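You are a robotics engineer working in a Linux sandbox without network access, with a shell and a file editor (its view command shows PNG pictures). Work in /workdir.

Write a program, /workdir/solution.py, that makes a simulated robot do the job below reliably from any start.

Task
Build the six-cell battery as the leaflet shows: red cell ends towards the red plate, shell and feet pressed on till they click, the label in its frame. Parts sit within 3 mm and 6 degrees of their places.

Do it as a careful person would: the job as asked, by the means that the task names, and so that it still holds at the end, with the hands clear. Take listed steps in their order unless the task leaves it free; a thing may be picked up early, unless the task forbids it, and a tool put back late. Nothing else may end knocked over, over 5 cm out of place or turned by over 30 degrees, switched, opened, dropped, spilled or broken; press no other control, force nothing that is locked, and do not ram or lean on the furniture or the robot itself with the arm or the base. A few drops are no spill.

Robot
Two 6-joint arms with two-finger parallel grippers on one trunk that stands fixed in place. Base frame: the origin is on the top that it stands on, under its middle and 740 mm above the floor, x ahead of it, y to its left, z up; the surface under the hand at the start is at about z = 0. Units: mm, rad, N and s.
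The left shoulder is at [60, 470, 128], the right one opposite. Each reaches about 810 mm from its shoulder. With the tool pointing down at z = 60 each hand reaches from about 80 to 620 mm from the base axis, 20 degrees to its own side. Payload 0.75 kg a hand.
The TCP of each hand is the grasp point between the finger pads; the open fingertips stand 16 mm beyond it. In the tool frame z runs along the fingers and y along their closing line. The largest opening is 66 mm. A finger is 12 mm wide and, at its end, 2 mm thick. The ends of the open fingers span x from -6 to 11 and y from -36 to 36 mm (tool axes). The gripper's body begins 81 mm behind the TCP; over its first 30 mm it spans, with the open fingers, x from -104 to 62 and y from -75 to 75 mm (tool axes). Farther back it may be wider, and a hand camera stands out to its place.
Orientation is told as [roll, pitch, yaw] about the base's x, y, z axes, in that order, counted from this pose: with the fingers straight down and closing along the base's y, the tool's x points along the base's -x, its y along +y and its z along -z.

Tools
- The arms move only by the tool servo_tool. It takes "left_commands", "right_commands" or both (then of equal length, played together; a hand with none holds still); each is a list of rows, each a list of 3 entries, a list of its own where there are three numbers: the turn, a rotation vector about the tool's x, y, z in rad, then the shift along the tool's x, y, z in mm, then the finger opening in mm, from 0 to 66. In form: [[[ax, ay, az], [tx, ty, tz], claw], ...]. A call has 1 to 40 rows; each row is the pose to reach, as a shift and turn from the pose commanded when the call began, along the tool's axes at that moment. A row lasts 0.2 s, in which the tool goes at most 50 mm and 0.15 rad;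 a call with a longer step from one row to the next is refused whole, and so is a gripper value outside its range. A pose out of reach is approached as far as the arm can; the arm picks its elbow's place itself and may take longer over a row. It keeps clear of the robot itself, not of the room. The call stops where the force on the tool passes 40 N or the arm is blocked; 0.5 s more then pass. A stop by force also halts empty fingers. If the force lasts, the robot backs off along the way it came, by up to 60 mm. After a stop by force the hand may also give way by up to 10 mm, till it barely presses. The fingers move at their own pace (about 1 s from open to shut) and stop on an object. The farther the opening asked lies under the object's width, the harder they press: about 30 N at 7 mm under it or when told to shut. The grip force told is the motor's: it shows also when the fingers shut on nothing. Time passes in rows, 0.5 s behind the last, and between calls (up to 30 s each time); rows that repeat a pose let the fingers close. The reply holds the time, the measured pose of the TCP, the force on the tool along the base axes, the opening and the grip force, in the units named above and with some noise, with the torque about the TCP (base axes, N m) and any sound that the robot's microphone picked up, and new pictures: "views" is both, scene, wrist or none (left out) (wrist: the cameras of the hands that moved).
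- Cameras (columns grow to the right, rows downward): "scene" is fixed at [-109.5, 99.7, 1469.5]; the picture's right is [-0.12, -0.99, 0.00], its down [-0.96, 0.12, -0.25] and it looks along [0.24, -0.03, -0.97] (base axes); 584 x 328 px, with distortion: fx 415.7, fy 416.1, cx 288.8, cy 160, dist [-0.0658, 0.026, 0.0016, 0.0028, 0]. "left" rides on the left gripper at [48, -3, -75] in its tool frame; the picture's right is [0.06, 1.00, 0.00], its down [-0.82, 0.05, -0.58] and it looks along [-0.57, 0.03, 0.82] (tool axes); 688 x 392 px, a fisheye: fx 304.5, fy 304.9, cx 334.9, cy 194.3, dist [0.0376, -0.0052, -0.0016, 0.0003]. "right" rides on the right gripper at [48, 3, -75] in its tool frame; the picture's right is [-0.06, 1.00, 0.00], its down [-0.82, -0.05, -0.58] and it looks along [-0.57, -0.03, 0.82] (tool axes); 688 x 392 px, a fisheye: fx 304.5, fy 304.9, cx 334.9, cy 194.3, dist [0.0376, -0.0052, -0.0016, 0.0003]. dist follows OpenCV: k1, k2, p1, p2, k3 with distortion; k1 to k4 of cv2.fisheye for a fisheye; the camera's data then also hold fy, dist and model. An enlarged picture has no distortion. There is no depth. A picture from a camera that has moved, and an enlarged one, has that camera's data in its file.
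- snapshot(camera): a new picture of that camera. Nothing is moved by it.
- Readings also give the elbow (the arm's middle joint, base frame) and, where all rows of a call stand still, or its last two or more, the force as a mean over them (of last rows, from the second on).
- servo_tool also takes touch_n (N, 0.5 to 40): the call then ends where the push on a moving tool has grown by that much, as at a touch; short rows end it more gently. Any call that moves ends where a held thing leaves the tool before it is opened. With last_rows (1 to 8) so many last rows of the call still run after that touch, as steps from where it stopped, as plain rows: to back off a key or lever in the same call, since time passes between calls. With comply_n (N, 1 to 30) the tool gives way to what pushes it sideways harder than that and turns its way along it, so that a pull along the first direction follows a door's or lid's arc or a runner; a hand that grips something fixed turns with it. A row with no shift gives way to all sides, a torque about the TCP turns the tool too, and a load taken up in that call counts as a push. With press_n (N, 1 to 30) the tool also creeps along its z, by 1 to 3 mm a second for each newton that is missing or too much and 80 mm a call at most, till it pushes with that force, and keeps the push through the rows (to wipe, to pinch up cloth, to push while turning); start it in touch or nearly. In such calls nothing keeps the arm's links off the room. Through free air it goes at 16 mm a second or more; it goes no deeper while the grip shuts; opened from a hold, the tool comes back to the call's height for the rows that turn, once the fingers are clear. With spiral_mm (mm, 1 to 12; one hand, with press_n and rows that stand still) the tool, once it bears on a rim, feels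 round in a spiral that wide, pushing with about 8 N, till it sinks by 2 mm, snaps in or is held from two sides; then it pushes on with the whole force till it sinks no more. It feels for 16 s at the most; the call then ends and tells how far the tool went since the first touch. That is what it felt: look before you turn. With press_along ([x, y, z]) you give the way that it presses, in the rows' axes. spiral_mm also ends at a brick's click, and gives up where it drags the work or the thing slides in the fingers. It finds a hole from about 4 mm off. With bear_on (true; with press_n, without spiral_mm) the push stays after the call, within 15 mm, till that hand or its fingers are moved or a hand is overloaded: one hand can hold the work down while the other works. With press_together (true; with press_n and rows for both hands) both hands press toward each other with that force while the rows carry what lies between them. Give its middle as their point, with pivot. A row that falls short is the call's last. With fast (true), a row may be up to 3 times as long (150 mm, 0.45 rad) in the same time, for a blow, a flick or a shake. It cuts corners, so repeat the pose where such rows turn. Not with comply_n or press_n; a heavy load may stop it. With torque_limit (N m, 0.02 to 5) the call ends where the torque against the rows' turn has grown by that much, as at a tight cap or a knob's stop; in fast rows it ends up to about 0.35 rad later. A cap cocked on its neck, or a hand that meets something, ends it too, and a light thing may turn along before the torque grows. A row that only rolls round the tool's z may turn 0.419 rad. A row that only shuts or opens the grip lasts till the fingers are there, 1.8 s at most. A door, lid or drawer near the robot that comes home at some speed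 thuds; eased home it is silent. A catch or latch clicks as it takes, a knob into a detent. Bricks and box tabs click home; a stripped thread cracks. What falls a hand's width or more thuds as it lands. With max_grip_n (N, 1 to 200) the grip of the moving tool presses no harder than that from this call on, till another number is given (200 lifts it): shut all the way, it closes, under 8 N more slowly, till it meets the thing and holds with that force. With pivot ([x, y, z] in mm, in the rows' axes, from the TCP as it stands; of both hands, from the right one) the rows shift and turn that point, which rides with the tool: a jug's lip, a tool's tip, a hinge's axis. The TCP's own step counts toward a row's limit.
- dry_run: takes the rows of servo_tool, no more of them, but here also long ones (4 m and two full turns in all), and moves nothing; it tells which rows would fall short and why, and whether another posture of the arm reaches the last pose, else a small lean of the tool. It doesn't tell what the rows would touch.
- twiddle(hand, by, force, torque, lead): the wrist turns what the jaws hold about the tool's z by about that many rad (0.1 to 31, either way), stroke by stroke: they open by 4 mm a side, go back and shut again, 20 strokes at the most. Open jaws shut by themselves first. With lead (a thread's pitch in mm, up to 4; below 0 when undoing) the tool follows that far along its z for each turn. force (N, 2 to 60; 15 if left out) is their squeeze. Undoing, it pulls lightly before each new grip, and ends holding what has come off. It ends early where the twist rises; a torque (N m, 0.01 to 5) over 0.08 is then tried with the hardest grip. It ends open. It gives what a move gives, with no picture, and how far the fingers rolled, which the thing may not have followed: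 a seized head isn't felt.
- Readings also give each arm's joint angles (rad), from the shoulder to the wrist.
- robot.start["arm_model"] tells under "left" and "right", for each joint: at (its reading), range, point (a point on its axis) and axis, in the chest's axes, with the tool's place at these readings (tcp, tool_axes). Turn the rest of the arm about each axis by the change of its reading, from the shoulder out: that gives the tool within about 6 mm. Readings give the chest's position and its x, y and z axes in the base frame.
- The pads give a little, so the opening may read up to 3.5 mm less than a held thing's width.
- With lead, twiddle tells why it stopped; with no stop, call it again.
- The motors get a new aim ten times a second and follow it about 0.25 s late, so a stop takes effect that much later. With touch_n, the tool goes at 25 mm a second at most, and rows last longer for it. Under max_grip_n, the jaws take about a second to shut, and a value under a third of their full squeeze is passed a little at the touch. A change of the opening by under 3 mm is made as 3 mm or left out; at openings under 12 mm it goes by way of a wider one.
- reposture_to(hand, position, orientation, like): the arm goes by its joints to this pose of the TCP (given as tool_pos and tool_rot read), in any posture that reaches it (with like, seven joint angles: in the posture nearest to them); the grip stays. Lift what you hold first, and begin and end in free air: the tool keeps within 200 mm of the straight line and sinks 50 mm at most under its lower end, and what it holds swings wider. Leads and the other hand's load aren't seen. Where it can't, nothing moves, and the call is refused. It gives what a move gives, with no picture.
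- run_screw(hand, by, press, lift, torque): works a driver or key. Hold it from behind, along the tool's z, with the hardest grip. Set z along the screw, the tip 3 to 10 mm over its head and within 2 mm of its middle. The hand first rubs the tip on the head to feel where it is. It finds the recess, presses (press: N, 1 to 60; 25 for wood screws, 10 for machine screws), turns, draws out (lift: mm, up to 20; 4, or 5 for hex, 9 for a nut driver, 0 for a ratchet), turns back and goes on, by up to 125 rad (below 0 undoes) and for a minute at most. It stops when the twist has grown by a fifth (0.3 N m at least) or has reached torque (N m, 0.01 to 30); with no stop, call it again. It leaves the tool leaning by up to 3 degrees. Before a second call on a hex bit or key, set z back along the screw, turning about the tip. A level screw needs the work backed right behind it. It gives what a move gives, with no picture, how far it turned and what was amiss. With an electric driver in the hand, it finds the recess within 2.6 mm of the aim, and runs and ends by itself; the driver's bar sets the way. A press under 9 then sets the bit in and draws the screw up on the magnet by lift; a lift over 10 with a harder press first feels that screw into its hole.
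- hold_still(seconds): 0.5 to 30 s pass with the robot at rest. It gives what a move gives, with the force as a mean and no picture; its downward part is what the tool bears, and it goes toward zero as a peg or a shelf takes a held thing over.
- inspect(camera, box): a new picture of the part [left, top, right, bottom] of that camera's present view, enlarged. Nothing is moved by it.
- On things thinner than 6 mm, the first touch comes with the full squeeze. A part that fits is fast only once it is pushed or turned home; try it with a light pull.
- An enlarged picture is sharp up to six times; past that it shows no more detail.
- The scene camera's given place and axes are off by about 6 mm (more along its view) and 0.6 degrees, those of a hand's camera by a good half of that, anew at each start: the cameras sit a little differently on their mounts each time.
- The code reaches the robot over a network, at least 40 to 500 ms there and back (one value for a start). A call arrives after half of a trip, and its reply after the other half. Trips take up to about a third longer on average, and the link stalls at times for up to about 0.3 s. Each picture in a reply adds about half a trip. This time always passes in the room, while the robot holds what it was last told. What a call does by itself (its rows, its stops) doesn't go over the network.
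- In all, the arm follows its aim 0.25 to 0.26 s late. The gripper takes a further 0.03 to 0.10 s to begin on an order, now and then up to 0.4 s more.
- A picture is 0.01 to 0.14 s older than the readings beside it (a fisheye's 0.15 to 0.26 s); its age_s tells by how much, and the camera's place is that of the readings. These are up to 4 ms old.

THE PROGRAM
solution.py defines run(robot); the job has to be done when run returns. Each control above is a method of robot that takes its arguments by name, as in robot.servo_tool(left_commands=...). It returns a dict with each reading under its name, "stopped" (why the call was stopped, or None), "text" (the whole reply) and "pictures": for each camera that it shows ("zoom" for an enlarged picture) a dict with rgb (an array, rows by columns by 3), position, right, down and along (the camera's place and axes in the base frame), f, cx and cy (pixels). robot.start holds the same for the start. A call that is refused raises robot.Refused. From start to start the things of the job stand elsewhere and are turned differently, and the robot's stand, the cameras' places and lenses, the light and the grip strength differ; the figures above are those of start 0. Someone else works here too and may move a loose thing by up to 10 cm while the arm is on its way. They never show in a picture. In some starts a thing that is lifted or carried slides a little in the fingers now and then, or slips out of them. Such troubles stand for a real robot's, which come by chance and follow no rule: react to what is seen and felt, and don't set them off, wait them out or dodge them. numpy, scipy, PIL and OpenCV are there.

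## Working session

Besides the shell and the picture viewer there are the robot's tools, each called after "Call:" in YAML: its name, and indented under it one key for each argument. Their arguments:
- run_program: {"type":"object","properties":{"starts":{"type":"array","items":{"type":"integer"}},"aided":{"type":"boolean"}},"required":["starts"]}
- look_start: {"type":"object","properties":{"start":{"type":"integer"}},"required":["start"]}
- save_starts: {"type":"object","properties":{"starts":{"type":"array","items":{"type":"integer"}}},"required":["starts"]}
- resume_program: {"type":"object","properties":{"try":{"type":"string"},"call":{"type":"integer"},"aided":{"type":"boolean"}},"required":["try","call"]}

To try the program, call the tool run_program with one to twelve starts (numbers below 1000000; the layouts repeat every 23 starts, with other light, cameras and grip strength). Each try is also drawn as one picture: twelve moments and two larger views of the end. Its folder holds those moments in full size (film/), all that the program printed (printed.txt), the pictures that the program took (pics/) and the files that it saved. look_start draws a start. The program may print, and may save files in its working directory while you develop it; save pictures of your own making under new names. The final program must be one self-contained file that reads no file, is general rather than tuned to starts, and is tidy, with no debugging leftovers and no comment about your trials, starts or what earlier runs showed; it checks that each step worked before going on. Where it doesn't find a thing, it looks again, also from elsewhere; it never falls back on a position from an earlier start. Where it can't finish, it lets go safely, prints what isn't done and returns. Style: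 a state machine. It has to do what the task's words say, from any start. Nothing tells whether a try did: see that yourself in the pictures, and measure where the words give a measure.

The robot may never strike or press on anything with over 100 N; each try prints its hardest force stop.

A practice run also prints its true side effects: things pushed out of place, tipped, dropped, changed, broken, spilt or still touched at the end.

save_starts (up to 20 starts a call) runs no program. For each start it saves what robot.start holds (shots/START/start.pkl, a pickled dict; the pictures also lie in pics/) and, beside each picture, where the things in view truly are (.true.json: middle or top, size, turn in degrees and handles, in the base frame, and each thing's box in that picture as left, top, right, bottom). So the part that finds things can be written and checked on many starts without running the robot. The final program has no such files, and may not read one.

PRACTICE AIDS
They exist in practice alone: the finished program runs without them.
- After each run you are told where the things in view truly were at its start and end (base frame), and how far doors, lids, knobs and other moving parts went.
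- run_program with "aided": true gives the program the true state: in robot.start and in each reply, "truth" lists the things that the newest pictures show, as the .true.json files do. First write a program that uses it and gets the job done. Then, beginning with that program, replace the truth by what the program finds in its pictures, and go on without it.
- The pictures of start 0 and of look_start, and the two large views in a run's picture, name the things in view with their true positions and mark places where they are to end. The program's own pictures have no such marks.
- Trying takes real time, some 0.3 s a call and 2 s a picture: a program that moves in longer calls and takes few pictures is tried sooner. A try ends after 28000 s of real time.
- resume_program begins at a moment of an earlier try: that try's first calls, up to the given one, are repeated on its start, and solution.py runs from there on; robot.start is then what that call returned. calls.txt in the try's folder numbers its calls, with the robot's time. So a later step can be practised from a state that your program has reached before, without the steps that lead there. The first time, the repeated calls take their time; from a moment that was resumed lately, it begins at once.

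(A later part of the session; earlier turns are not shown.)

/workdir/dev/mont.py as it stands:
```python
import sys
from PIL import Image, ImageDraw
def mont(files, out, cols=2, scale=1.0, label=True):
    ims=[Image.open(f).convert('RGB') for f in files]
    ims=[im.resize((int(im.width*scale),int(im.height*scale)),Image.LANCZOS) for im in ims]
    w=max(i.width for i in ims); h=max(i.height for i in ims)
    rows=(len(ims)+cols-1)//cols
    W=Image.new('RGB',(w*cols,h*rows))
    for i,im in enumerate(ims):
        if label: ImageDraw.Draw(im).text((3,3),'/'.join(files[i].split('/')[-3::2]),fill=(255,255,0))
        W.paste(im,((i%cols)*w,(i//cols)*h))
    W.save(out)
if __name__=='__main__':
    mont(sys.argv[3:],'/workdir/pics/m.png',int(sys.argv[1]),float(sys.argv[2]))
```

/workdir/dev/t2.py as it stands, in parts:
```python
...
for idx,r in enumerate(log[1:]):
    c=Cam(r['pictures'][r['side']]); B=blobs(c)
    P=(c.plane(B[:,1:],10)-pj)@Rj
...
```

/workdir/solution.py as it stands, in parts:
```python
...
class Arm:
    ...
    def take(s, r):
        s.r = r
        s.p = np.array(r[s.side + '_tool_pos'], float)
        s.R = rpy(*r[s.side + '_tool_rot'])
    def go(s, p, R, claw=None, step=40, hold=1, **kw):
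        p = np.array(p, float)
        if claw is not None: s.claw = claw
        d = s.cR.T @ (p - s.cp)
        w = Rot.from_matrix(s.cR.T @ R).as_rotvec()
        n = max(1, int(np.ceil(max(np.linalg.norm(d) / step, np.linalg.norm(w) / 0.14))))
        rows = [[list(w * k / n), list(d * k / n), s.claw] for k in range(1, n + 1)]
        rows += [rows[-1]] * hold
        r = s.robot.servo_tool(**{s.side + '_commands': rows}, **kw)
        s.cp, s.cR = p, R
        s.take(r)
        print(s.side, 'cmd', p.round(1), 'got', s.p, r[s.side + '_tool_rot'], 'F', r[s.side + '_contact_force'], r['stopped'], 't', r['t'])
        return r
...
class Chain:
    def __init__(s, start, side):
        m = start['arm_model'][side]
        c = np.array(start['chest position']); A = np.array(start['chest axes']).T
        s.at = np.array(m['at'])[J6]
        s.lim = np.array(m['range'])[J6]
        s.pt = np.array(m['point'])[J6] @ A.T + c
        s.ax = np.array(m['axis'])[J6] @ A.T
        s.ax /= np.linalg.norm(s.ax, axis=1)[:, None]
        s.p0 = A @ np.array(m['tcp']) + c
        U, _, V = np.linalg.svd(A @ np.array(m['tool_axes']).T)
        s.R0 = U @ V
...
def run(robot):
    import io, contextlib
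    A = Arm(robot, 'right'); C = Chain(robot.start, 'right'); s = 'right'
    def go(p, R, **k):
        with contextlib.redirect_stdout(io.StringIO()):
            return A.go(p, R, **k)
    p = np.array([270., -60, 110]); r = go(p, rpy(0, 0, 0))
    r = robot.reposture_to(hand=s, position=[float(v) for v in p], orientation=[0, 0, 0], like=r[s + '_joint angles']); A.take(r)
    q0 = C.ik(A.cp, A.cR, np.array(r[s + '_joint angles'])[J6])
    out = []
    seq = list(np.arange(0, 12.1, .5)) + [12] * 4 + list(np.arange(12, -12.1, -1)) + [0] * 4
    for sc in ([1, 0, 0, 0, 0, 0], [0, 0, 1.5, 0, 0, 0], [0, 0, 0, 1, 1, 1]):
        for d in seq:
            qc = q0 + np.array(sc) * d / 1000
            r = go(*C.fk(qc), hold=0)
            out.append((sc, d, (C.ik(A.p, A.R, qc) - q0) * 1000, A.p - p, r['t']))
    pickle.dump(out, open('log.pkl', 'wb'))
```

```bash
mkdir -p /workdir/dev/src /workdir/dev/exp; cd /workdir
cat > dev/build.sh <<'EOF'
#!/bin/bash
cd /workdir
python3 - "$@" <<'PY'
import sys,glob
parts=[open(f).read().strip('\n') for f in sorted(glob.glob('dev/src/*.py'))]
lib='\n\n\n'.join(parts)+'\n'
open('dev/lib.py','w').write(lib)
if len(sys.argv)>1:
    lib+='\n\n'+open('dev/exp/debug.py').read()
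    for f in sys.argv[1:]: lib+='\n\n'+open(f).read()
open('solution.py','w').write(lib)
PY
python3 -m py_compile solution.py && wc -l solution.py
EOF
chmod +x dev/build.sh
cat > dev/src/10_geometry.py <<'EOF'
"""Builds the six-cell battery with two soft arms and their hand cameras."""
import cv2
import numpy as np
from scipy.spatial.transform import Rotation

# --------------------------------------------------------------------------- geometry
# Poses are 4 x 4 matrices; lengths are in mm and angles in rad.

DOWN = np.diag([-1.0, 1.0, -1.0])
UP = np.array([0.0, 0.0, 1.0])


def rotation(vector):
    return cv2.Rodrigues(np.asarray(vector, float))[0]


def rotation_vector(matrix):
    return Rotation.from_matrix(matrix).as_rotvec()


def pose(place=(0, 0, 0), axes=None):
    result = np.eye(4)
    result[:3, 3] = place
    if axes is not None:
        result[:3, :3] = axes
    return result


def flat_pose(x, y, z, yaw):
    return pose((x, y, z), rotation((0, 0, yaw)))


def tool_pose(place, yaw=0.0, pitch=0.0, roll=0.0):
    """The hand pointing down, leant by roll and pitch and then turned by yaw."""
    return pose(place, Rotation.from_euler('xyz', (roll, pitch, yaw)).as_matrix() @ DOWN)


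def inverse(frame):
    return pose(-frame[:3, :3].T @ frame[:3, 3], frame[:3, :3].T)


def apply(frame, points):
    return np.asarray(points, float) @ frame[:3, :3].T + frame[:3, 3]


def nudge(six):
    """The pose of a shift (first three numbers) and a rotation vector (last three)."""
    return pose(six[:3], rotation(six[3:]))


def shifted(frame, shift):
    return pose(frame[:3, 3] + shift, frame[:3, :3])


def yaw_of(frame):
    return np.arctan2(frame[1, 0], frame[0, 0])


def wrap(angle):
    return (angle + np.pi) % (2 * np.pi) - np.pi


def unit(vector):
    vector = np.asarray(vector, float)
    return vector / np.maximum(np.linalg.norm(vector, axis=-1, keepdims=True), 1e-12)


def orthonormal(matrix):
    left, _, right = np.linalg.svd(matrix)
    return left @ right


def least_squares(residuals, start, steps=6, delta=1e-4):
    """Gauss-Newton; residuals(x) gives the robust residuals first and the priors second."""
    x = np.array(start, float)
    for step in range(steps):
        data, prior = residuals(x)
        value = np.r_[data, prior]
        slope = np.array([(np.concatenate(residuals(x + delta * e)) - value) / delta for e in np.eye(len(x))]).T
        width = max(1.0, 30.0 / 3 ** step)
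        weight = np.r_[1 / np.sqrt(1 + (data / width) ** 2), np.ones(len(prior))]
        x -= np.linalg.lstsq(slope * weight[:, None], value * weight, rcond=None)[0]
    return x


class View:
    """A hand camera's picture, with its lens and the camera's pose."""

    def __init__(self, picture):
        self.rgb = np.ascontiguousarray(picture['rgb'])
        self.focal = np.array([picture['f'], picture.get('fy', picture['f'])], float)
        self.centre = np.array([picture['cx'], picture['cy']], float)
        self.fisheye = np.array(picture['dist'], float) if picture.get('model') == 'fisheye' else None
        axes = orthonormal(np.array([picture['right'], picture['down'], picture['along']], float).T)
        self.read = pose(picture['position'], axes)
        self.pose = self.read

    def _bend(self, angle):
        k, square = self.fisheye, angle * angle
        return 1 + square * (k[0] + square * (k[1] + square * (k[2] + square * k[3])))

    def project(self, points, camera=None):
        camera = self.pose if camera is None else camera
        local = (np.asarray(points, float) - camera[:3, 3]) @ camera[:3, :3]
        if self.fisheye is None:
            scale = 1 / np.maximum(local[..., 2], 1e-3)
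        else:
            radius = np.hypot(local[..., 0], local[..., 1]) + 1e-12
            angle = np.minimum(np.arctan2(radius, local[..., 2]), 1.7)
            scale = angle * self._bend(angle) / radius
        return local[..., :2] * scale[..., None] * self.focal + self.centre

    def rays(self, pixels):
        flat = (np.asarray(pixels, float) - self.centre) / self.focal
        if self.fisheye is None:
            depth = np.ones(flat.shape[:-1])
        else:
            radius = np.linalg.norm(flat, axis=-1) + 1e-12
            angle = radius
            for _ in range(6):
                angle = radius / self._bend(angle)
            depth = radius / np.tan(angle)
        return unit(np.concatenate([flat, depth[..., None]], -1)) @ self.pose[:3, :3].T

    def on_plane(self, pixels, height):
        """Where the rays through these pixels meet the level plane at that height."""
        rays = self.rays(pixels)
        reach = (height - self.pose[2, 3]) / np.minimum(rays[..., 2], -1e-3)
        return self.pose[:3, 3] + rays * reach[..., None]
EOF
cat > dev/src/20_arm.py <<'EOF'
# --------------------------------------------------------------------------- arms

JOINTS = [0, 1, 3, 4, 5, 6]
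LINK_MASS = np.array([0.0, 0.8, 0.6, 0.3, 0.3, 0.8])
WRIST_TO_TCP = 200.0
REACH = 585.0


class Trouble(Exception):
    """A step did not work out."""


class Chain:
    """The kinematics of one arm, from the robot's own model."""

    def __init__(self, start, side):
        model = start['arm_model'][side]
        chest = pose(start['chest position'], orthonormal(np.array(start['chest axes']).T))
        self.home = np.array(model['at'])[JOINTS]
        self.limits = np.array(model['range'])[JOINTS]
        self.points = apply(chest, np.array(model['point'])[JOINTS])
        self.axes = unit(np.array(model['axis'])[JOINTS] @ chest[:3, :3].T)
        self.tool = chest @ pose(model['tcp'], orthonormal(np.array(model['tool_axes']).T))
        self.shoulder = self.points[1]

    def links(self, joints):
        """The tool's pose, and a point on each joint's axis with that axis."""
        turn, shift = np.eye(3), np.zeros(3)
        points, axes = np.empty((6, 3)), np.empty((6, 3))
        for j in range(6):
            points[j], axes[j] = turn @ self.points[j] + shift, turn @ self.axes[j]
            turn = turn @ rotation(self.axes[j] * (joints[j] - self.home[j]))
            shift = points[j] - turn @ self.points[j]
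        return pose(shift, turn) @ self.tool, points, axes

    def forward(self, joints):
        return self.links(joints)[0]

    def jacobian(self, joints):
        tool, points, axes = self.links(joints)
        return tool, np.vstack([np.cross(axes, tool[:3, 3] - points).T, axes.T])

    def solve(self, target, seed):
        """The joint angles near seed that reach target, or None."""
        joints = np.array(seed, float)
        scale = np.array([1, 1, 1, WRIST_TO_TCP, WRIST_TO_TCP, WRIST_TO_TCP])
        for _ in range(40):
            tool, slope = self.jacobian(joints)
            error = scale * np.r_[target[:3, 3] - tool[:3, 3], rotation_vector(target[:3, :3] @ tool[:3, :3].T)]
            if np.abs(error).max() < 0.01:
                return joints
            slope = slope * scale[:, None]
            step = np.linalg.solve(slope.T @ slope + np.eye(6), slope.T @ error)
            joints += step * min(1.0, 0.5 / np.abs(step).max())
        return None

    def posture(self, target, margin=0.08):
        """The usual posture (elbow up, forearm not flipped) for a pose well within reach, or None."""
        wrist = target[:3, 3] - WRIST_TO_TCP * target[:3, 2] - self.shoulder
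        if np.linalg.norm(wrist) > REACH or np.hypot(wrist[0], wrist[1]) < 110:
            return None
        seed = self.home.copy()
        seed[0] = np.arctan2(wrist[1], wrist[0]) * self.axes[0, 2]
        tool, _, axes = self.links(seed)
        seed[5] += rotation_vector(target[:3, :3] @ tool[:3, :3].T) @ axes[5]
        joints = self.solve(target, seed)
        if joints is None:
            return None
        joints[5] = wrap(joints[5])
        inside = (joints > self.limits[:, 0] + margin) & (joints < self.limits[:, 1] - margin)
        return joints if inside.all() and abs(joints[3]) < 2.0 else None

    def gravity(self, joints):
        """The torque (N m) of the arm's own weight on each joint."""
        tool, points, axes = self.links(joints)
        centres = np.vstack([(points[:5] + points[1:]) / 2, apply(tool, (-10, 0, -100))])
        moments = np.cumsum((LINK_MASS[:, None] * centres)[::-1], 0)[::-1]
        masses = np.cumsum(LINK_MASS[::-1])[::-1]
        return np.sum(np.cross(moments - masses[:, None] * points, -0.00981 * UP) * axes, 1)


class Arm:
    """One arm. Its poses are true ones: the readings corrected by the calibration."""

    def __init__(self, robot, side):
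        self.robot, self.side = robot, side
        self.sign = 1 if side == 'left' else -1
        self.chain = Chain(robot.start, side)
        self.offsets = np.zeros(6)
        self.mount = np.eye(4)
        self.bias = np.zeros((2, 6))
        self.claw = 66.0
        self.read(robot.start)
        self.command = self.joints.copy()
        self.synced = False

    def read(self, reply):
        self.reply = reply
        roll, pitch, yaw = reply[self.side + '_tool_rot']
        rough = np.array(reply[self.side + '_joint angles'])[JOINTS]
        fine = self.chain.solve(tool_pose(reply[self.side + '_tool_pos'], yaw, pitch, roll), rough)
        self.joints = rough if fine is None or np.abs(fine - rough).max() > 0.03 else fine
        self.width = reply[self.side + '_gripper_width']
        self.force = np.array(reply[self.side + '_contact_force'], float)
        return reply

    @property
    def pose(self):
        return self.chain.forward(self.joints + self.offsets)

    def camera_pose(self, view, offsets, mount):
        return self.chain.forward(view.joints + offsets) @ view.in_tool @ mount

    def view(self, picture):
        view = View(picture)
        view.arm, view.joints, view.width = self, self.joints.copy(), self.width
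        view.in_tool = inverse(self.chain.forward(self.joints)) @ view.read
        view.pose = self.camera_pose(view, self.offsets, self.mount)
        view.tool = self.pose
        return view

    def look(self):
        return self.view(self.read(self.robot.snapshot(camera=self.side))['pictures'][self.side])

    def zoom(self, box):
        reply = self.robot.inspect(camera=self.side, box=[int(v) for v in box])
        self.read(self.robot.hold_still(seconds=0.5))
        return self.view(reply['pictures']['zoom'])

    def sync(self):
        """Gives the arm an absolute aim, so that the commanded pose is known again."""
        self.command = self.joints + self.lag(self.joints, np.zeros(6))
        aim = self.chain.forward(self.command)
        angles = Rotation.from_matrix(aim[:3, :3] @ DOWN).as_euler('xyz')
        self.read(self.robot.reposture_to(hand=self.side, position=aim[:3, 3].tolist(), orientation=angles.tolist(),
                                          like=self.reply[self.side + '_joint angles']))
        self.synced = True

    def lag(self, joints, direction):
        """How far the command has to lead each joint, at rest (0) or moving (-1 or 1)."""
        load = self.chain.gravity(joints)
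        rest = np.array([0, -2.9, -1.4, -5, -5, 0]) * load
        band = np.array([3, 6 + 1.5 * abs(load[1]), 6, 2, 3, 2.5])
        learnt = np.where(direction > 0, self.bias[1], self.bias[0]) * np.abs(direction) + \
            self.bias.mean(0) * (1 - np.abs(direction))
        return (rest + band * direction) / 1000 + learnt

    def play(self, commands, claws=None, **options):
        """Sends a list of commanded joint angles as rows of servo_tool."""
        claws = [self.claw] * len(commands) if claws is None else claws
        for first in range(0, len(commands), 40):
            origin = inverse(self.chain.forward(self.command))
            steps = [origin @ self.chain.forward(joints) for joints in commands[first:first + 40]]
            rows = [[rotation_vector(step[:3, :3]).tolist(), step[:3, 3].tolist(), float(claw)]
                    for step, claw in zip(steps, claws[first:])]
            reply = self.read(self.robot.servo_tool(**{self.side + '_commands': rows}, **options))
            self.command, self.claw = commands[first + len(rows) - 1], rows[-1][2]
            if reply['stopped']:
                self.synced = False
                break
        return reply

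    def follow(self, path, rest=True, **options):
        """Runs along true joint angles, with the command leading by what friction holds back."""
        path = [joints - self.offsets for joints in path]
        start, commands, direction = self.joints, [], np.zeros(6)
        before = start
        for joints in path:
            moving = np.abs(joints - before) > 0.0012
            direction = np.where(moving, np.sign(joints - before), 0)
            before = np.where(moving, joints, before)
            commands.append(joints + self.lag(joints, direction))
        commands.append(commands[-1])
        if rest:
            commands.append(path[-1] + self.lag(path[-1], 0.3 * direction))
        reply = self.play(self.paced(commands), **options)
        if not reply['stopped']:
            miss = np.clip(path[-1] - self.joints, -0.008, 0.008)
            for j in np.flatnonzero(direction):
                self.bias[int(direction[j] > 0), j] += 0.3 * miss[j]
            self.bias = np.clip(self.bias, -0.015, 0.015)
        return reply

    def paced(self, commands):
        """Splits steps that are too long for one row."""
        result, last = [], self.command
        for joints in commands:
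            step = inverse(self.chain.forward(last)) @ self.chain.forward(joints)
            size = max(np.linalg.norm(step[:3, 3]) / 45, np.linalg.norm(rotation_vector(step[:3, :3])) / 0.14)
            count = max(1, int(np.ceil(size)))
            result += [last + (joints - last) * (k + 1) / count for k in range(count)]
            last = joints
        return result

    def line(self, target, step=30.0, start=None):
        """True joint angles along the straight way to target; the wrist turns the way its range allows."""
        first = self.joints + self.offsets if start is None else start
        last = self.chain.posture(target)
        if last is None:
            raise Trouble('a pose is out of reach of the %s arm' % self.side)
        origin = self.chain.forward(first)
        length = np.linalg.norm(target[:3, 3] - origin[:3, 3])
        turn = np.abs((last - first)[3:]).sum() + abs(last[0] - first[0])
        count = max(1, int(np.ceil(max(length / step, turn / 0.16))))
        path = []
        for k in range(1, count + 1):
            share = k / count
            joints = first + (last - first) * share
            place = origin[:3, 3] + (target[:3, 3] - origin[:3, 3]) * share
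            straight = self.chain.solve(pose(place, self.chain.forward(joints)[:3, :3]), joints)
            usable = straight is not None and np.abs(straight - joints).max() < 0.6 and \
                (straight > self.chain.limits[:, 0] + 0.03).all() and (straight < self.chain.limits[:, 1] - 0.03).all()
            path.append(straight if usable else joints)
        return path

    def move(self, target, step=30.0, **options):
        if not self.synced:
            self.sync()
        return self.follow(self.line(target, step), **options)

    def settle(self, target, tolerance=(0.5, 0.5, 1.0), turn=0.012, tries=10):
        """Corrects until the tool is within tolerance (along its own axes) of target."""
        for _ in range(tries):
            error = inverse(self.pose) @ target
            if (np.abs(error[:3, 3]) < tolerance).all() and np.abs(rotation_vector(error[:3, :3])).max() < turn:
                return True
            self.move(target)
        return False

    def grip(self, opening, **options):
        self.claw = opening
        return self.play([self.command] * 2, **options)
EOF
cat > dev/src/30_jig.py <<'EOF'
# --------------------------------------------------------------------------- the jig, and calibration on it
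# Jig frame: x along the shell towards the red plate, y towards the board's slot, z up from the bench.

FLOOR = 10.0
BAYS = (-70.0, 0.0, 70.0)
LANES = (-15.0, 7.0)
MARKS = np.array([(bay + end, lane, FLOOR) for end in (22, -22) for bay in BAYS for lane in LANES])
IS_PLUS = np.arange(12) < 6


def mark_blobs(view):
    """Middles of the small red and white spots on a dull ground: rows of (is red, column, row)."""
    image = cv2.GaussianBlur(view.rgb.astype(np.float32), (0, 0), 0.7)
    red = image[..., 0] - (image[..., 1] + image[..., 2]) / 2
    light = image.mean(2)
    ground = cv2.medianBlur(light.astype(np.uint8), 21)
    red = red - cv2.medianBlur(np.clip(red + 128, 0, 255).astype(np.uint8), 21) + 128
    found = []
    for is_red, signal, level in ((1, red, 0.3 * ground + 8), (0, light - ground, 0.4 * ground + 12)):
        count, labels, boxes, _ = cv2.connectedComponentsWithStats((signal > level).astype(np.uint8))
        for i in range(1, count):
            x, y, w, h, area = boxes[i]
            if not 6 < area < 600 or min(x, y, light.shape[1] - x - w, light.shape[0] - y - h) < 4:
                continue
            window = np.s_[y - 4:y + h + 4, x - 4:x + w + 4]
            spot = cv2.dilate((labels[window] == i).astype(np.uint8), np.ones((3, 3)))
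            ring = cv2.dilate(spot, np.ones((5, 5))) > spot
            if light[window][ring].std() > 0.2 * light[window][ring].mean() + 3:
                continue
            weight = np.clip(signal[window] - np.median(signal[window][ring]), 0, None) * spot
            moments = cv2.moments(weight.astype(np.float32))
            if moments['m00'] > 0:
                found.append((is_red, x - 4 + moments['m10'] / moments['m00'], y - 4 + moments['m01'] / moments['m00']))
    return np.array(found).reshape(-1, 3)


def match_marks(view, blobs, jig, within):
    """Pairs of (mark numbers, pixels) for the spots that lie where that jig pose puts the marks."""
    if not len(blobs):
        return np.zeros(0, int), np.zeros((0, 2))
    spots = apply(inverse(jig), view.on_plane(blobs[:, 1:], FLOOR))
    distance = np.linalg.norm(spots[:, None] - MARKS, axis=2) + 1000 * (blobs[:, :1] != IS_PLUS)
    numbers = np.flatnonzero(distance.min(0) < within)
    return numbers, blobs[distance.argmin(0)[numbers], 1:]


def search_jig(view, blobs):
    """The jig pose that explains most spots, tried from every two red spots a bay or two apart."""
    spots = view.on_plane(blobs[:, 1:], FLOOR)
    reds = spots[blobs[:, 0] == 1]
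    best, most = None, 6.0
    for a in reds:
        for b in reds:
            length = np.linalg.norm(b - a)
            if not 0.85 < length / (70 * max(1, round(length / 70))) < 1.15 or length > 165:
                continue
            yaw = np.arctan2(b[1] - a[1], b[0] - a[0])
            model = apply(flat_pose(0, 0, 0, yaw), MARKS * length / (70 * max(1, round(length / 70))))
            for mark in model[IS_PLUS]:
                apart = np.linalg.norm((spots[:, None] - (model - mark + a))[..., :2], axis=2)
                apart += 1000 * (blobs[:, :1] != IS_PLUS)
                score = np.exp(-(apart.min(0) / 6) ** 2).sum()
                if score > most:
                    numbers = np.flatnonzero(apart.min(0) < 8)
                    best, most = (flat_pose(*(a - mark)[:2], 0, yaw), numbers, blobs[apart.argmin(0)[numbers], 1:]), score
    return best


class Calibration:
    """Finds the joints' offsets, the cameras' mounts and the jig's pose from sightings of the marks."""

    SPREAD = np.array([0.02, 0.015, 0.02, 0.05, 0.05, 0.04, 3, 3, 3, 0.007, 0.007, 0.007])

    def __init__(self, arms):
        self.arms, self.sightings, self.jig = arms, [], None
        self.values = np.zeros(27)

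    def add(self, view):
        blobs = mark_blobs(view)
        known = sum(seen.arm is view.arm for seen, _, _ in self.sightings)
        if known >= 3:
            numbers, pixels = match_marks(view, blobs, self.jig, 5.0)
        else:
            found = search_jig(view, blobs)
            if found is None or (self.jig is not None and np.linalg.norm((found[0] - self.jig)[:3, 3]) > 45):
                return False
            _, numbers, pixels = found
            self.first = found[0] if self.jig is None else self.first
        if len(numbers) < 5:
            return False
        self.sightings.append((view, numbers, pixels))
        self.solve(3)
        return True

    def unpack(self, x):
        errors = {arm: x[3 + 12 * k:15 + 12 * k] * self.SPREAD for k, arm in enumerate(self.arms)}
        return self.first @ flat_pose(x[0], x[1], 0, x[2] / 100), errors

    def residuals(self, x):
        jig, errors = self.unpack(x)
        marks = apply(jig, MARKS)
        misses = [view.project(marks[numbers], view.arm.camera_pose(view, errors[view.arm][:6], nudge(errors[view.arm][6:])))
                  - pixels for view, numbers, pixels in self.sightings]
        return np.concatenate(misses).ravel() / 0.5, np.r_[x[:3] / 50, x[3:]]

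    def solve(self, steps=6):
        self.values = least_squares(self.residuals, self.values, steps)
        self.jig, errors = self.unpack(self.values)
        for arm in self.arms:
            arm.offsets, arm.mount = errors[arm][:6], nudge(errors[arm][6:])
EOF
cat > dev/exp/debug.py <<'EOF'
import pickle as _pickle
np.set_printoptions(precision=2, suppress=True, linewidth=200)
_saved = []
def keep(view, tag, **extra):
    d = {k: v for k, v in view.__dict__.items() if k != 'arm' and not k.startswith('_')}
    d.update(extra); d['side'] = view.arm.side; d['tag'] = tag; d['rgb'] = cv2.imencode('.png', view.rgb)[1]
    d['t'] = view.arm.reply.get('t')
    with open('views.pkl', 'ab') as f: _pickle.dump(d, f)
def camera_at(arm, eye, yaw, pitch=0.0, roll=0.0):
    T = tool_pose((0, 0, 0), yaw, pitch, roll)
    return shifted(T, np.array(eye) - apply(T, (48, 0, -75)))
def aim(arm, point, dist, yaw, pitch=0.0, roll=0.0, ray=(-0.36, 0, 0.93)):
    T = tool_pose((0, 0, 0), yaw, pitch, roll)
    return camera_at(arm, np.array(point) - dist * T[:3, :3] @ unit(ray), yaw, pitch, roll)
def zoom_on(arm, point, half):
    v = arm.view(arm.robot.start['pictures'][arm.side]); v.pose = arm.pose @ NOMINAL[arm.side] @ arm.mount
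    u = v.project(point); h = half * 305 / np.linalg.norm(np.array(point) - v.pose[:3, 3])
    return arm.zoom([max(u[0] - h, 0), max(u[1] - h, 0), min(u[0] + h, 687), min(u[1] + h, 391)])
NOMINAL = {}
def quick_calibration(robot):
    arms = [Arm(robot, 'left'), Arm(robot, 'right')]
    cal = Calibration(arms)
    for a in arms: NOMINAL[a.side] = a.view(robot.start['pictures'][a.side]).in_tool
    for a in arms: a.move(tool_pose((280, a.sign * 380, 230)))
    for a in arms[::-1]:
        for y in (120, 20):
            a.move(tool_pose((280, a.sign * y, 190), 0, 0.2)); ok = cal.add(a.look())
            if ok: break
        c = cal.jig[:3, 3]
        for dist, yaw, pitch, roll, dy in ((260, 0, .3, .2, 40), (200, 0, 0, -.1, 0), (190, .9, .2, 0, 30), (250, 1.57, -.1, 0, 30), (200, 1.57, .3, 0, 30), (300, .6, .0, -.3, 0), (190, -.7, .1, -.3, 30), (240, -1.2, .35, 0, 60)):
            for extra in (0, 30, 60, 90):
                T = aim(a, c + [0, a.sign * (dy + extra), 10], dist, -a.sign * yaw, pitch, a.sign * roll)
                if a.chain.posture(T) is not None and T[2, 3] > 100:
                    a.move(T); cal.add(a.look()); break
        a.move(tool_pose((280, a.sign * 380, 230)))
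    cal.solve()
    r = cal.residuals(cal.values)[0] * 0.5
    print('jig', cal.jig[:3, 3], np.degrees(yaw_of(cal.jig)), 'n', len(cal.sightings), 'med', np.median(abs(r)), 'rms', r.std())
    for a in arms: print(a.side, a.offsets * 1000, a.mount[:3, 3], rotation_vector(a.mount[:3, :3]) * 1000, 'bias', a.bias * 1000)
    return arms, cal
EOF
cat > dev/exp/e1.py <<'EOF'
def run(robot):
    (L, R), cal = quick_calibration(robot)
    J = cal.jig
    def shot(a, P, half, tag, dist=150, yaw=0, pitch=0., roll=0., wide=False):
        T = aim(a, P, dist, yaw, pitch, roll)
        if a.chain.posture(T) is None: print('skip', tag); return
        hi = shifted(a.pose, [0, 0, max(0, 130 - a.pose[2, 3])])
        if np.linalg.norm((T - a.pose)[:2, 3]) > 60: a.move(hi); a.move(shifted(T, [0, 0, max(0, 130 - T[2, 3])]))
        a.move(T); robot.hold_still(seconds=0.5)
        if wide: keep(a.look(), tag + 'w', jig=J)
        keep(zoom_on(a, P, half), tag, jig=J)
    for x in (-80, 0, 80):
        shot(R, apply(J, (x, 0, 10)), 50, 'jigtop%d' % x, 170, 0, 0.37, wide=True)
        shot(R, apply(J, (x, 0, 10)), 50, 'jigfront%d' % x, 160, 0, -0.25, wide=True)
        shot(R, apply(J, (x, 0, 10)), 50, 'jigside%d' % x, 160, 1.57, 0.0, wide=True)
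    shot(R, apply(J, (-100, 0, 10)), 35, 'jigendL', 160, 1.57, -0.3)
    shot(R, apply(J, (100, 0, 10)), 35, 'jigendR', 160, -1.4, -0.1)
    for yaw, pitch in ((0, .37), (1.1, -.2), (-2., -.2)):
        shot(R, (343, -308, 15), 30, 'conn%d' % yaw, 150, yaw, pitch)
    for yaw, pitch in ((1.0, .37), (1.0, -.2), (-2.1, -.2)):
        shot(R, (213, -330, 12), 70, 'board%d' % yaw, 170, yaw, pitch)
    for yaw, pitch in ((0, .37), (0, -.3)):
        shot(R, (393, -185, 4), 20, 'foot', 150, yaw, pitch)
    for yaw, pitch in ((-.44, .37), (-.44, -.4), (1.13, -.4), (2.7, -.2)):
        shot(R, (438, -422, 16), 120, 'shell', 220, yaw, pitch)
    shot(R, (438 + 38, -422 + 82, 26), 30, 'shellhole', 150, -.44, .37)
    for yaw, pitch, d in ((0, .37, 190), (0, -.5, 200), (1.4, -.5, 200)):
        shot(R, (467, -143, 70), 80, 'label', d, yaw, pitch)
    R.move(shifted(R.pose, [0, 0, 60])); R.move(tool_pose((280, -380, 230)))
    for yaw, pitch in ((0, .37), (1.5, -.25), (-1.6, -.25)):
        shot(L, (372, 156, 15), 60, 'plates', 165, yaw, pitch, wide=True)
        shot(L, (379, 231, 15), 28, 'white', 150, yaw, pitch)
    shot(L, (289, 360, 9), 45, 'cell', 150, -.5, -.3)
    shot(L, (224, 225, 15), 45, 'cell', 150, 1.2, -.3)
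    # the right gripper, seen by the left camera
    L.move(shifted(L.pose, [0, 0, 80])); L.move(tool_pose((300, 250, 230), -1.57, 0))
    L.move(tool_pose((300, 220, 220), -1.57, -1.1))
    for yaw, claw in ((0, 66), (1.57, 66), (1.57, 0), (0.8, 20), (3.14, 66)):
        R.move(tool_pose((300, -130, 190), yaw)); R.grip(claw); robot.hold_still(seconds=1)
        keep(zoom_on(L, apply(R.pose, (0, 0, -100)), 140), 'gripper', other=R.pose, claw=R.width)
        if yaw in (0, 1.57): keep(zoom_on(L, apply(R.pose, (0, 0, -25)), 55), 'fingers', other=R.pose, claw=R.width)
    for claw in (66, 40, 20, 0):
        R.grip(claw); robot.hold_still(seconds=1); keep(R.look(), 'own'); keep(R.zoom((200, 60, 480, 260)), 'ownz')
EOF
dev/build.sh dev/exp/e1.py
```

```text
562 solution.py
```

Call:
run_program:
  starts: [5]
  aided: true

```text
start 5: the program crashed; ended at 12 s after 6 calls; force stops 0; side effects: none; picture: runs/010_start5/film.png
truly, at the start (base frame, mm): round cell middle [391.0, 330.0, 9.0], turned 52.0 degrees; round cell middle [109.0, 151.0, 9.0], turned 163.0 degrees; round cell middle [224.0, 225.0, 15.0], turned -23.0 degrees; round cell middle [289.0, 360.0, 9.0], turned -33.0 degrees; round cell middle [374.0, -53.0, 9.0], turned 116.0 degrees; round cell middle [460.0, 198.0, 9.0], turned 48.0 degrees; black contact plate middle [370.0, 131.0, 15.0], turned -95.0 degrees; white contact plate middle [379.0, 231.0, 15.0], turned -95.0 degrees; white contact plate middle [366.0, 82.0, 15.0], turned -95.0 degrees; red contact plate middle [375.0, 181.0, 15.0], turned -95.0 degrees; green protection board middle [213.0, -330.0, 12.0], turned -31.0 degrees; yellow connector middle [343.0, -308.0, 15.0], turned 154.0 degrees; rating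 label middle [467.0, -143.0, 75.0], turned -87.0 degrees; upper shell middle [438.0, -422.0, 16.0], turned 65.0 degrees; rubber foot middle [393.0, -185.0, 4.0], turned -38.0 degrees; lower shell middle [275.0, -100.0, 15.0], turned -90.0 degrees
truly, at the end (base frame, mm): round cell middle [391.0, 330.0, 9.0], turned 52.0 degrees; round cell middle [109.0, 151.0, 9.0], turned 163.0 degrees; round cell middle [224.0, 225.0, 15.0], turned -23.0 degrees; round cell middle [289.0, 360.0, 9.0], turned -33.0 degrees; round cell middle [374.0, -53.0, 9.0], turned 116.0 degrees; round cell middle [460.0, 198.0, 9.0], turned 48.0 degrees; black contact plate middle [370.0, 131.0, 15.0], turned -95.0 degrees; white contact plate middle [379.0, 231.0, 15.0], turned -95.0 degrees; white contact plate middle [366.0, 82.0, 15.0], turned -95.0 degrees; red contact plate middle [375.0, 181.0, 15.0], turned -95.0 degrees; green protection board middle [213.0, -330.0, 12.0], turned -31.0 degrees; yellow connector middle [343.0, -308.0, 15.0], turned 154.0 degrees; rating label middle [467.0, -143.0, 75.0], turned -87.0 degrees; upper shell middle [438.0, -422.0, 16.0], turned 65.0 degrees; rubber foot middle [393.0, -185.0, 4.0], turned -38.0 degrees; rubber foot middle [193.0, -590.0, 4.0], turned 37.0 degrees
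Traceback (most recent call last):
  File "solution.py", line 521, in run
    (L, R), cal = quick_calibration(robot)
                  ~~~~~~~~~~~~~~~~~^^^^^^^
  File "solution.py", line 504, in quick_calibration
    a.move(tool_pose((280, a.sign * y, 190), 0, 0.2)); ok = cal.add(a.look())
                                                                    ~~~~~~^^
  File "solution.py", line 254, in look
    return self.view(self.read(self.robot.snapshot(camera=self.side))['pictures'][self.side])
                     ~~~~~~~~~^^^^^^^^^^^^^^^^^^^^^^^^^^^^^^^^^^^^^^^
  File "solution.py", line 230, in read
    roll, pitch, yaw = reply[self.side + '_tool_rot']
                       ~~~~~^^^^^^^^^^^^^^^^^^^^^^^^^
KeyError: 'right_tool_rot'
```

```bash
cd /workdir; python3 - <<'EOF'
s=open('dev/src/20_arm.py').read()
a=s.index("    def camera_pose("); b=s.index("    def sync(")
s=s[:a]+'''    def camera_pose(self, joints, offsets, mount):
        return self.chain.forward(joints + offsets) @ self.in_tool @ mount

    def view(self, picture):
        view = View(picture)
        joints = self.chain.solve(view.read @ inverse(self.in_tool), self.joints)
        self.joints = self.joints if joints is None else joints
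        view.arm, view.joints, view.width, view.tool = self, self.joints.copy(), self.width, self.pose
        view.pose = self.camera_pose(view.joints, self.offsets, self.mount)
        return view

    def look(self):
        return self.view(self.robot.snapshot(camera=self.side)['pictures'][self.side])

    def zoom(self, box):
        return self.view(self.robot.inspect(camera=self.side, box=[int(v) for v in box])['pictures']['zoom'])

'''+s[b:]
s=s.replace("""        self.command = self.joints.copy()
""","""        self.lens = View(robot.start['pictures'][side])
        self.in_tool = inverse(self.chain.tool) @ self.lens.read
        self.command = self.joints.copy()
""")
open('dev/src/20_arm.py','w').write(s)
s=open('dev/src/30_jig.py').read()
s=s.replace("view.arm.camera_pose(view, ","view.arm.camera_pose(view.joints, ")
open('dev/src/30_jig.py','w').write(s)
s=open('dev/exp/debug.py').read()
s=s.replace("v = arm.view(arm.robot.start['pictures'][arm.side]); v.pose = arm.pose @ NOMINAL[arm.side] @ arm.mount","v = arm.lens; v.pose = arm.pose @ arm.in_tool @ arm.mount").replace("    for a in arms: NOMINAL[a.side] = a.view(robot.start['pictures'][a.side]).in_tool\n","").replace("NOMINAL = {}\n","")
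s=s.replace("d['t'] = ","d['mount'] = view.arm.in_tool @ view.arm.mount; d['t'] = ")
open('dev/exp/debug.py','w').write(s)
EOF
dev/build.sh dev/exp/e1.py; cat > dev/t7.py <<'EOF'
import sys; sys.path.insert(0,'dev')
from lib import *
import pickle
np.set_printoptions(precision=4,suppress=True,linewidth=200)
for side in ('left','right'):
    A=[]
    for s in range(26):
        st=pickle.load(open(f'shots/{s}/start.pkl','rb'))
        T=inverse(Chain(st,side).tool)@View(st['pictures'][side]).read
        A.append(np.r_[T[:3,3],rotation_vector(T[:3,:3]),st['pictures'][side]['f'],st['pictures'][side]['cx'],st['pictures'][side]['cy'],st['chest position']])
    print(np.mean(A,0),'\n',np.std(A,0))
EOF
python3 dev/t7.py
```

```text
560 solution.py
[ 48.1035  -2.8708 -74.7343  -0.4896  -0.4615   1.4596 304.5    334.9    194.3     -0.0077   0.0038 127.9846] 
 [0.6115 0.6009 0.1767 0.0012 0.0011 0.0009 0.     0.     0.     0.0874 0.1018 0.1167]
[ 48.0337   2.6668 -74.7666  -0.4686  -0.4978   1.5745 304.5    334.9    194.3     -0.0077   0.0038 127.9846] 
 [0.7354 0.6889 0.1792 0.0012 0.0011 0.0009 0.     0.     0.     0.0874 0.1018 0.1167]
```

Call:
run_program:
  starts: [5]
  aided: true

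```text
start 5: the program ran to its end; ended at 448 s after 241 calls; force stops 0; side effects: none; picture: runs/011_start5/film.png
truly, at the start (base frame, mm): round cell middle [391.0, 330.0, 9.0], turned 52.0 degrees; round cell middle [109.0, 151.0, 9.0], turned 163.0 degrees; round cell middle [224.0, 225.0, 15.0], turned -23.0 degrees; round cell middle [289.0, 360.0, 9.0], turned -33.0 degrees; round cell middle [374.0, -53.0, 9.0], turned 116.0 degrees; round cell middle [460.0, 198.0, 9.0], turned 48.0 degrees; black contact plate middle [370.0, 131.0, 15.0], turned -95.0 degrees; white contact plate middle [379.0, 231.0, 15.0], turned -95.0 degrees; white contact plate middle [366.0, 82.0, 15.0], turned -95.0 degrees; red contact plate middle [375.0, 181.0, 15.0], turned -95.0 degrees; green protection board middle [213.0, -330.0, 12.0], turned -31.0 degrees; yellow connector middle [343.0, -308.0, 15.0], turned 154.0 degrees; rating label middle [467.0, -143.0, 75.0], turned -87.0 degrees; upper shell middle [438.0, -422.0, 16.0], turned 65.0 degrees; rubber foot middle [393.0, -185.0, 4.0], turned -38.0 degrees; lower shell middle [275.0, -100.0, 15.0], turned -90.0 degrees
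truly, at the end (base frame, mm): round cell middle [391.0, 330.0, 9.0], turned 52.0 degrees; round cell middle [109.0, 151.0, 9.0], turned 163.0 degrees; round cell middle [224.0, 225.0, 15.0], turned -23.0 degrees; round cell middle [289.0, 360.0, 9.0], turned -33.0 degrees; round cell middle [374.0, -53.0, 9.0], turned 116.0 degrees; round cell middle [460.0, 198.0, 9.0], turned 48.0 degrees; black contact plate middle [370.0, 131.0, 15.0], turned -95.0 degrees; white contact plate middle [379.0, 231.0, 15.0], turned -95.0 degrees; white contact plate middle [366.0, 82.0, 15.0], turned -95.0 degrees; red contact plate middle [375.0, 181.0, 15.0], turned -95.0 degrees; green protection board middle [213.0, -330.0, 12.0], turned -31.0 degrees; yellow connector middle [343.0, -308.0, 15.0], turned 154.0 degrees; rating label middle [467.0, -143.0, 75.0], turned -87.0 degrees; upper shell middle [438.0, -422.0, 16.0], turned 65.0 degrees; rubber foot middle [393.0, -185.0, 4.0], turned -38.0 degrees; rubber foot middle [193.0, -590.0, 4.0], turned 37.0 degrees
jig [272.77 -96.82   0.  ] -89.03922550890059 n 16 med 0.15163506239021274 rms 0.2283523535767286
left [-18.02   1.67  -5.71  -3.06  69.87 -41.89] [-3.32 -0.29  2.51] [ 2.22 -4.87 -0.79] bias [[-1.9  -1.75  1.37  0.67  0.73 -2.43]
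 [-0.39 -2.74  0.89  2.01  1.25 -2.15]]
right [ 24.66   2.3   -1.6  -17.33 -18.01   6.99] [-0.63 -0.88  0.55] [-2.61  0.45  0.77] bias [[ 0.17 -4.95 -2.5   0.19 -1.74 -0.48]
 [ 0.84  2.76  3.11  0.92  1.31  1.39]]
skip label
```

```bash
cd /workdir; sed -i "s/T=inverse(Chain(st,side).tool)@/r=st[side+'_tool_rot']; T=inverse(tool_pose(st[side+'_tool_pos'],r[2],r[1],r[0]))@/" dev/t7.py; python3 dev/t7.py; cat > dev/dv.py <<'EOF'
import sys,glob,pickle; sys.path.insert(0,'/workdir/dev')
from lib import *
np.set_printoptions(precision=2,suppress=True,linewidth=200)
def views(run):
    f=open(glob.glob(f'/workdir/runs/{run}*/views.pkl')[0],'rb'); out=[]
    while True:
        try: d=pickle.load(f)
        except EOFError: break
        v=View.__new__(View); v.__dict__.update(d); v.rgb=cv2.imdecode(d['rgb'],1); out.append(v)
    return out
def show(ims,cols=2,scale=1.0,tags=None,out='/workdir/pics/m.png',gamma=1.0):
    ims=[cv2.resize(np.ascontiguousarray(i),None,fx=scale,fy=scale,interpolation=cv2.INTER_CUBIC if scale>1 else cv2.INTER_AREA) for i in ims]
    ims=[np.dstack([i]*3) if i.ndim==2 else i for i in ims]
    if gamma!=1: ims=[(255*(i/255.)**gamma).astype(np.uint8) for i in ims]
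    h=max(i.shape[0] for i in ims); w=max(i.shape[1] for i in ims); rows=(len(ims)+cols-1)//cols
    W=np.zeros((h*rows,w*cols,3),np.uint8)
    for k,i in enumerate(ims):
        i=i.copy()
        if tags: cv2.putText(i,str(tags[k]),(3,14),0,0.5,(255,255,0),1,cv2.LINE_AA)
        W[(k//cols)*h:(k//cols)*h+i.shape[0],(k%cols)*w:(k%cols)*w+i.shape[1]]=i
    cv2.imwrite(out,W[...,::-1])
def ortho(v,frame,xr,yr,res=0.1,grid=5,gamma=1.0):
    """picture of the plane z=0 of frame; x to the right, y up"""
    xs=np.arange(xr[0],xr[1],res); ys=np.arange(yr[1],yr[0],-res)
    X,Y=np.meshgrid(xs,ys); u=v.project(apply(frame,np.dstack([X,Y,0*X]))).astype(np.float32)
    im=cv2.remap(v.rgb,u[...,0],u[...,1],cv2.INTER_CUBIC)
    im=(255*(im/255.)**gamma).astype(np.uint8)
    if grid:
        o=im.copy()
        for x in np.arange(np.ceil(xr[0]/grid)*grid,xr[1],grid):
            c=int(round((x-xr[0])/res)); cv2.line(o,(c,0),(c,im.shape[0]),(0,255,0),1)
        for y in np.arange(np.ceil(yr[0]/grid)*grid,yr[1],grid):
            c=int(round((yr[1]-y)/res)); cv2.line(o,(0,c),(im.shape[1],c),(0,255,0),1)
        im=cv2.addWeighted(im,.8,o,.2,0)
        g=grid*(2 if grid/res<40 else 1)
        for x in np.arange(np.ceil(xr[0]/g)*g,xr[1],g): cv2.putText(im,'%g'%x,(int((x-xr[0])/res)-8,im.shape[0]-4),0,0.4,(255,255,0),1,cv2.LINE_AA)
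        for y in np.arange(np.ceil(yr[0]/g)*g,yr[1],g): cv2.putText(im,'%g'%y,(1,int((yr[1]-y)/res)+4),0,0.4,(255,255,0),1,cv2.LINE_AA)
    return im
EOF
python3 -c "
import sys; sys.path.insert(0,'dev')
from dv import *
V=views('011'); print([(i,v.tag) for i,v in enumerate(V)])
S=[i for i,v in enumerate(V) if v.tag.startswith('jig') and not v.tag.endswith('w')]
S=[1,3,5,13,15,17,18,19,9]
show([V[i].rgb for i in S],3,0.95,[(i,V[i].tag) for i in S],gamma=0.7)
"
```

```text
[ 48.1446  -2.8699 -74.7307  -0.4895  -0.4615   1.4595 304.5    334.9    194.3     -0.0077   0.0038 127.9846] 
 [0.5942 0.5826 0.2034 0.0012 0.0015 0.001  0.     0.     0.     0.0874 0.1018 0.1167]
[ 48.0432   2.6872 -74.7428  -0.4687  -0.498    1.5747 304.5    334.9    194.3     -0.0077   0.0038 127.9846] 
 [0.7511 0.7212 0.1776 0.0013 0.0013 0.0013 0.     0.     0.     0.0874 0.1018 0.1167]
[(0, 'jigtop-80w'), (1, 'jigtop-80'), (2, 'jigfront-80w'), (3, 'jigfront-80'), (4, 'jigside-80w'), (5, 'jigside-80'), (6, 'jigtop0w'), (7, 'jigtop0'), (8, 'jigfront0w'), (9, 'jigfront0'), (10, 'jigside0w'), (11, 'jigside0'), (12, 'jigtop80w'), (13, 'jigtop80'), (14, 'jigfront80w'), (15, 'jigfront80'), (16, 'jigside80w'), (17, 'jigside80'), (18, 'jigendL'), (19, 'jigendR'), (20, 'conn0'), (21, 'conn1'), (22, 'conn-2'), (23, 'board1'), (24, 'board1'), (25, 'board-2'), (26, 'foot'), (27, 'foot'), (28, 'shell'), (29, 'shell'), (30, 'shell'), (31, 'shell'), (32, 'shellhole'), (33, 'label'), (34, 'label'), (35, 'platesw'), (36, 'plates'), (37, 'white'), (38, 'platesw'), (39, 'plates'), (40, 'white'), (41, 'platesw'), (42, 'plates'), (43, 'white'), (44, 'cell'), (45, 'cell'), (46, 'gripper'), (47, 'fingers'), (48, 'gripper'), (49, 'fingers'), (50, 'gripper'), (51, 'fingers'), (52, 'gripper'), (53, 'gripper'), (54, 'own'),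 (55, 'ownz'), (56, 'own'), (57, 'ownz'), (58, 'own'), (59, 'ownz'), (60, 'own'), (61, 'ownz')]
```

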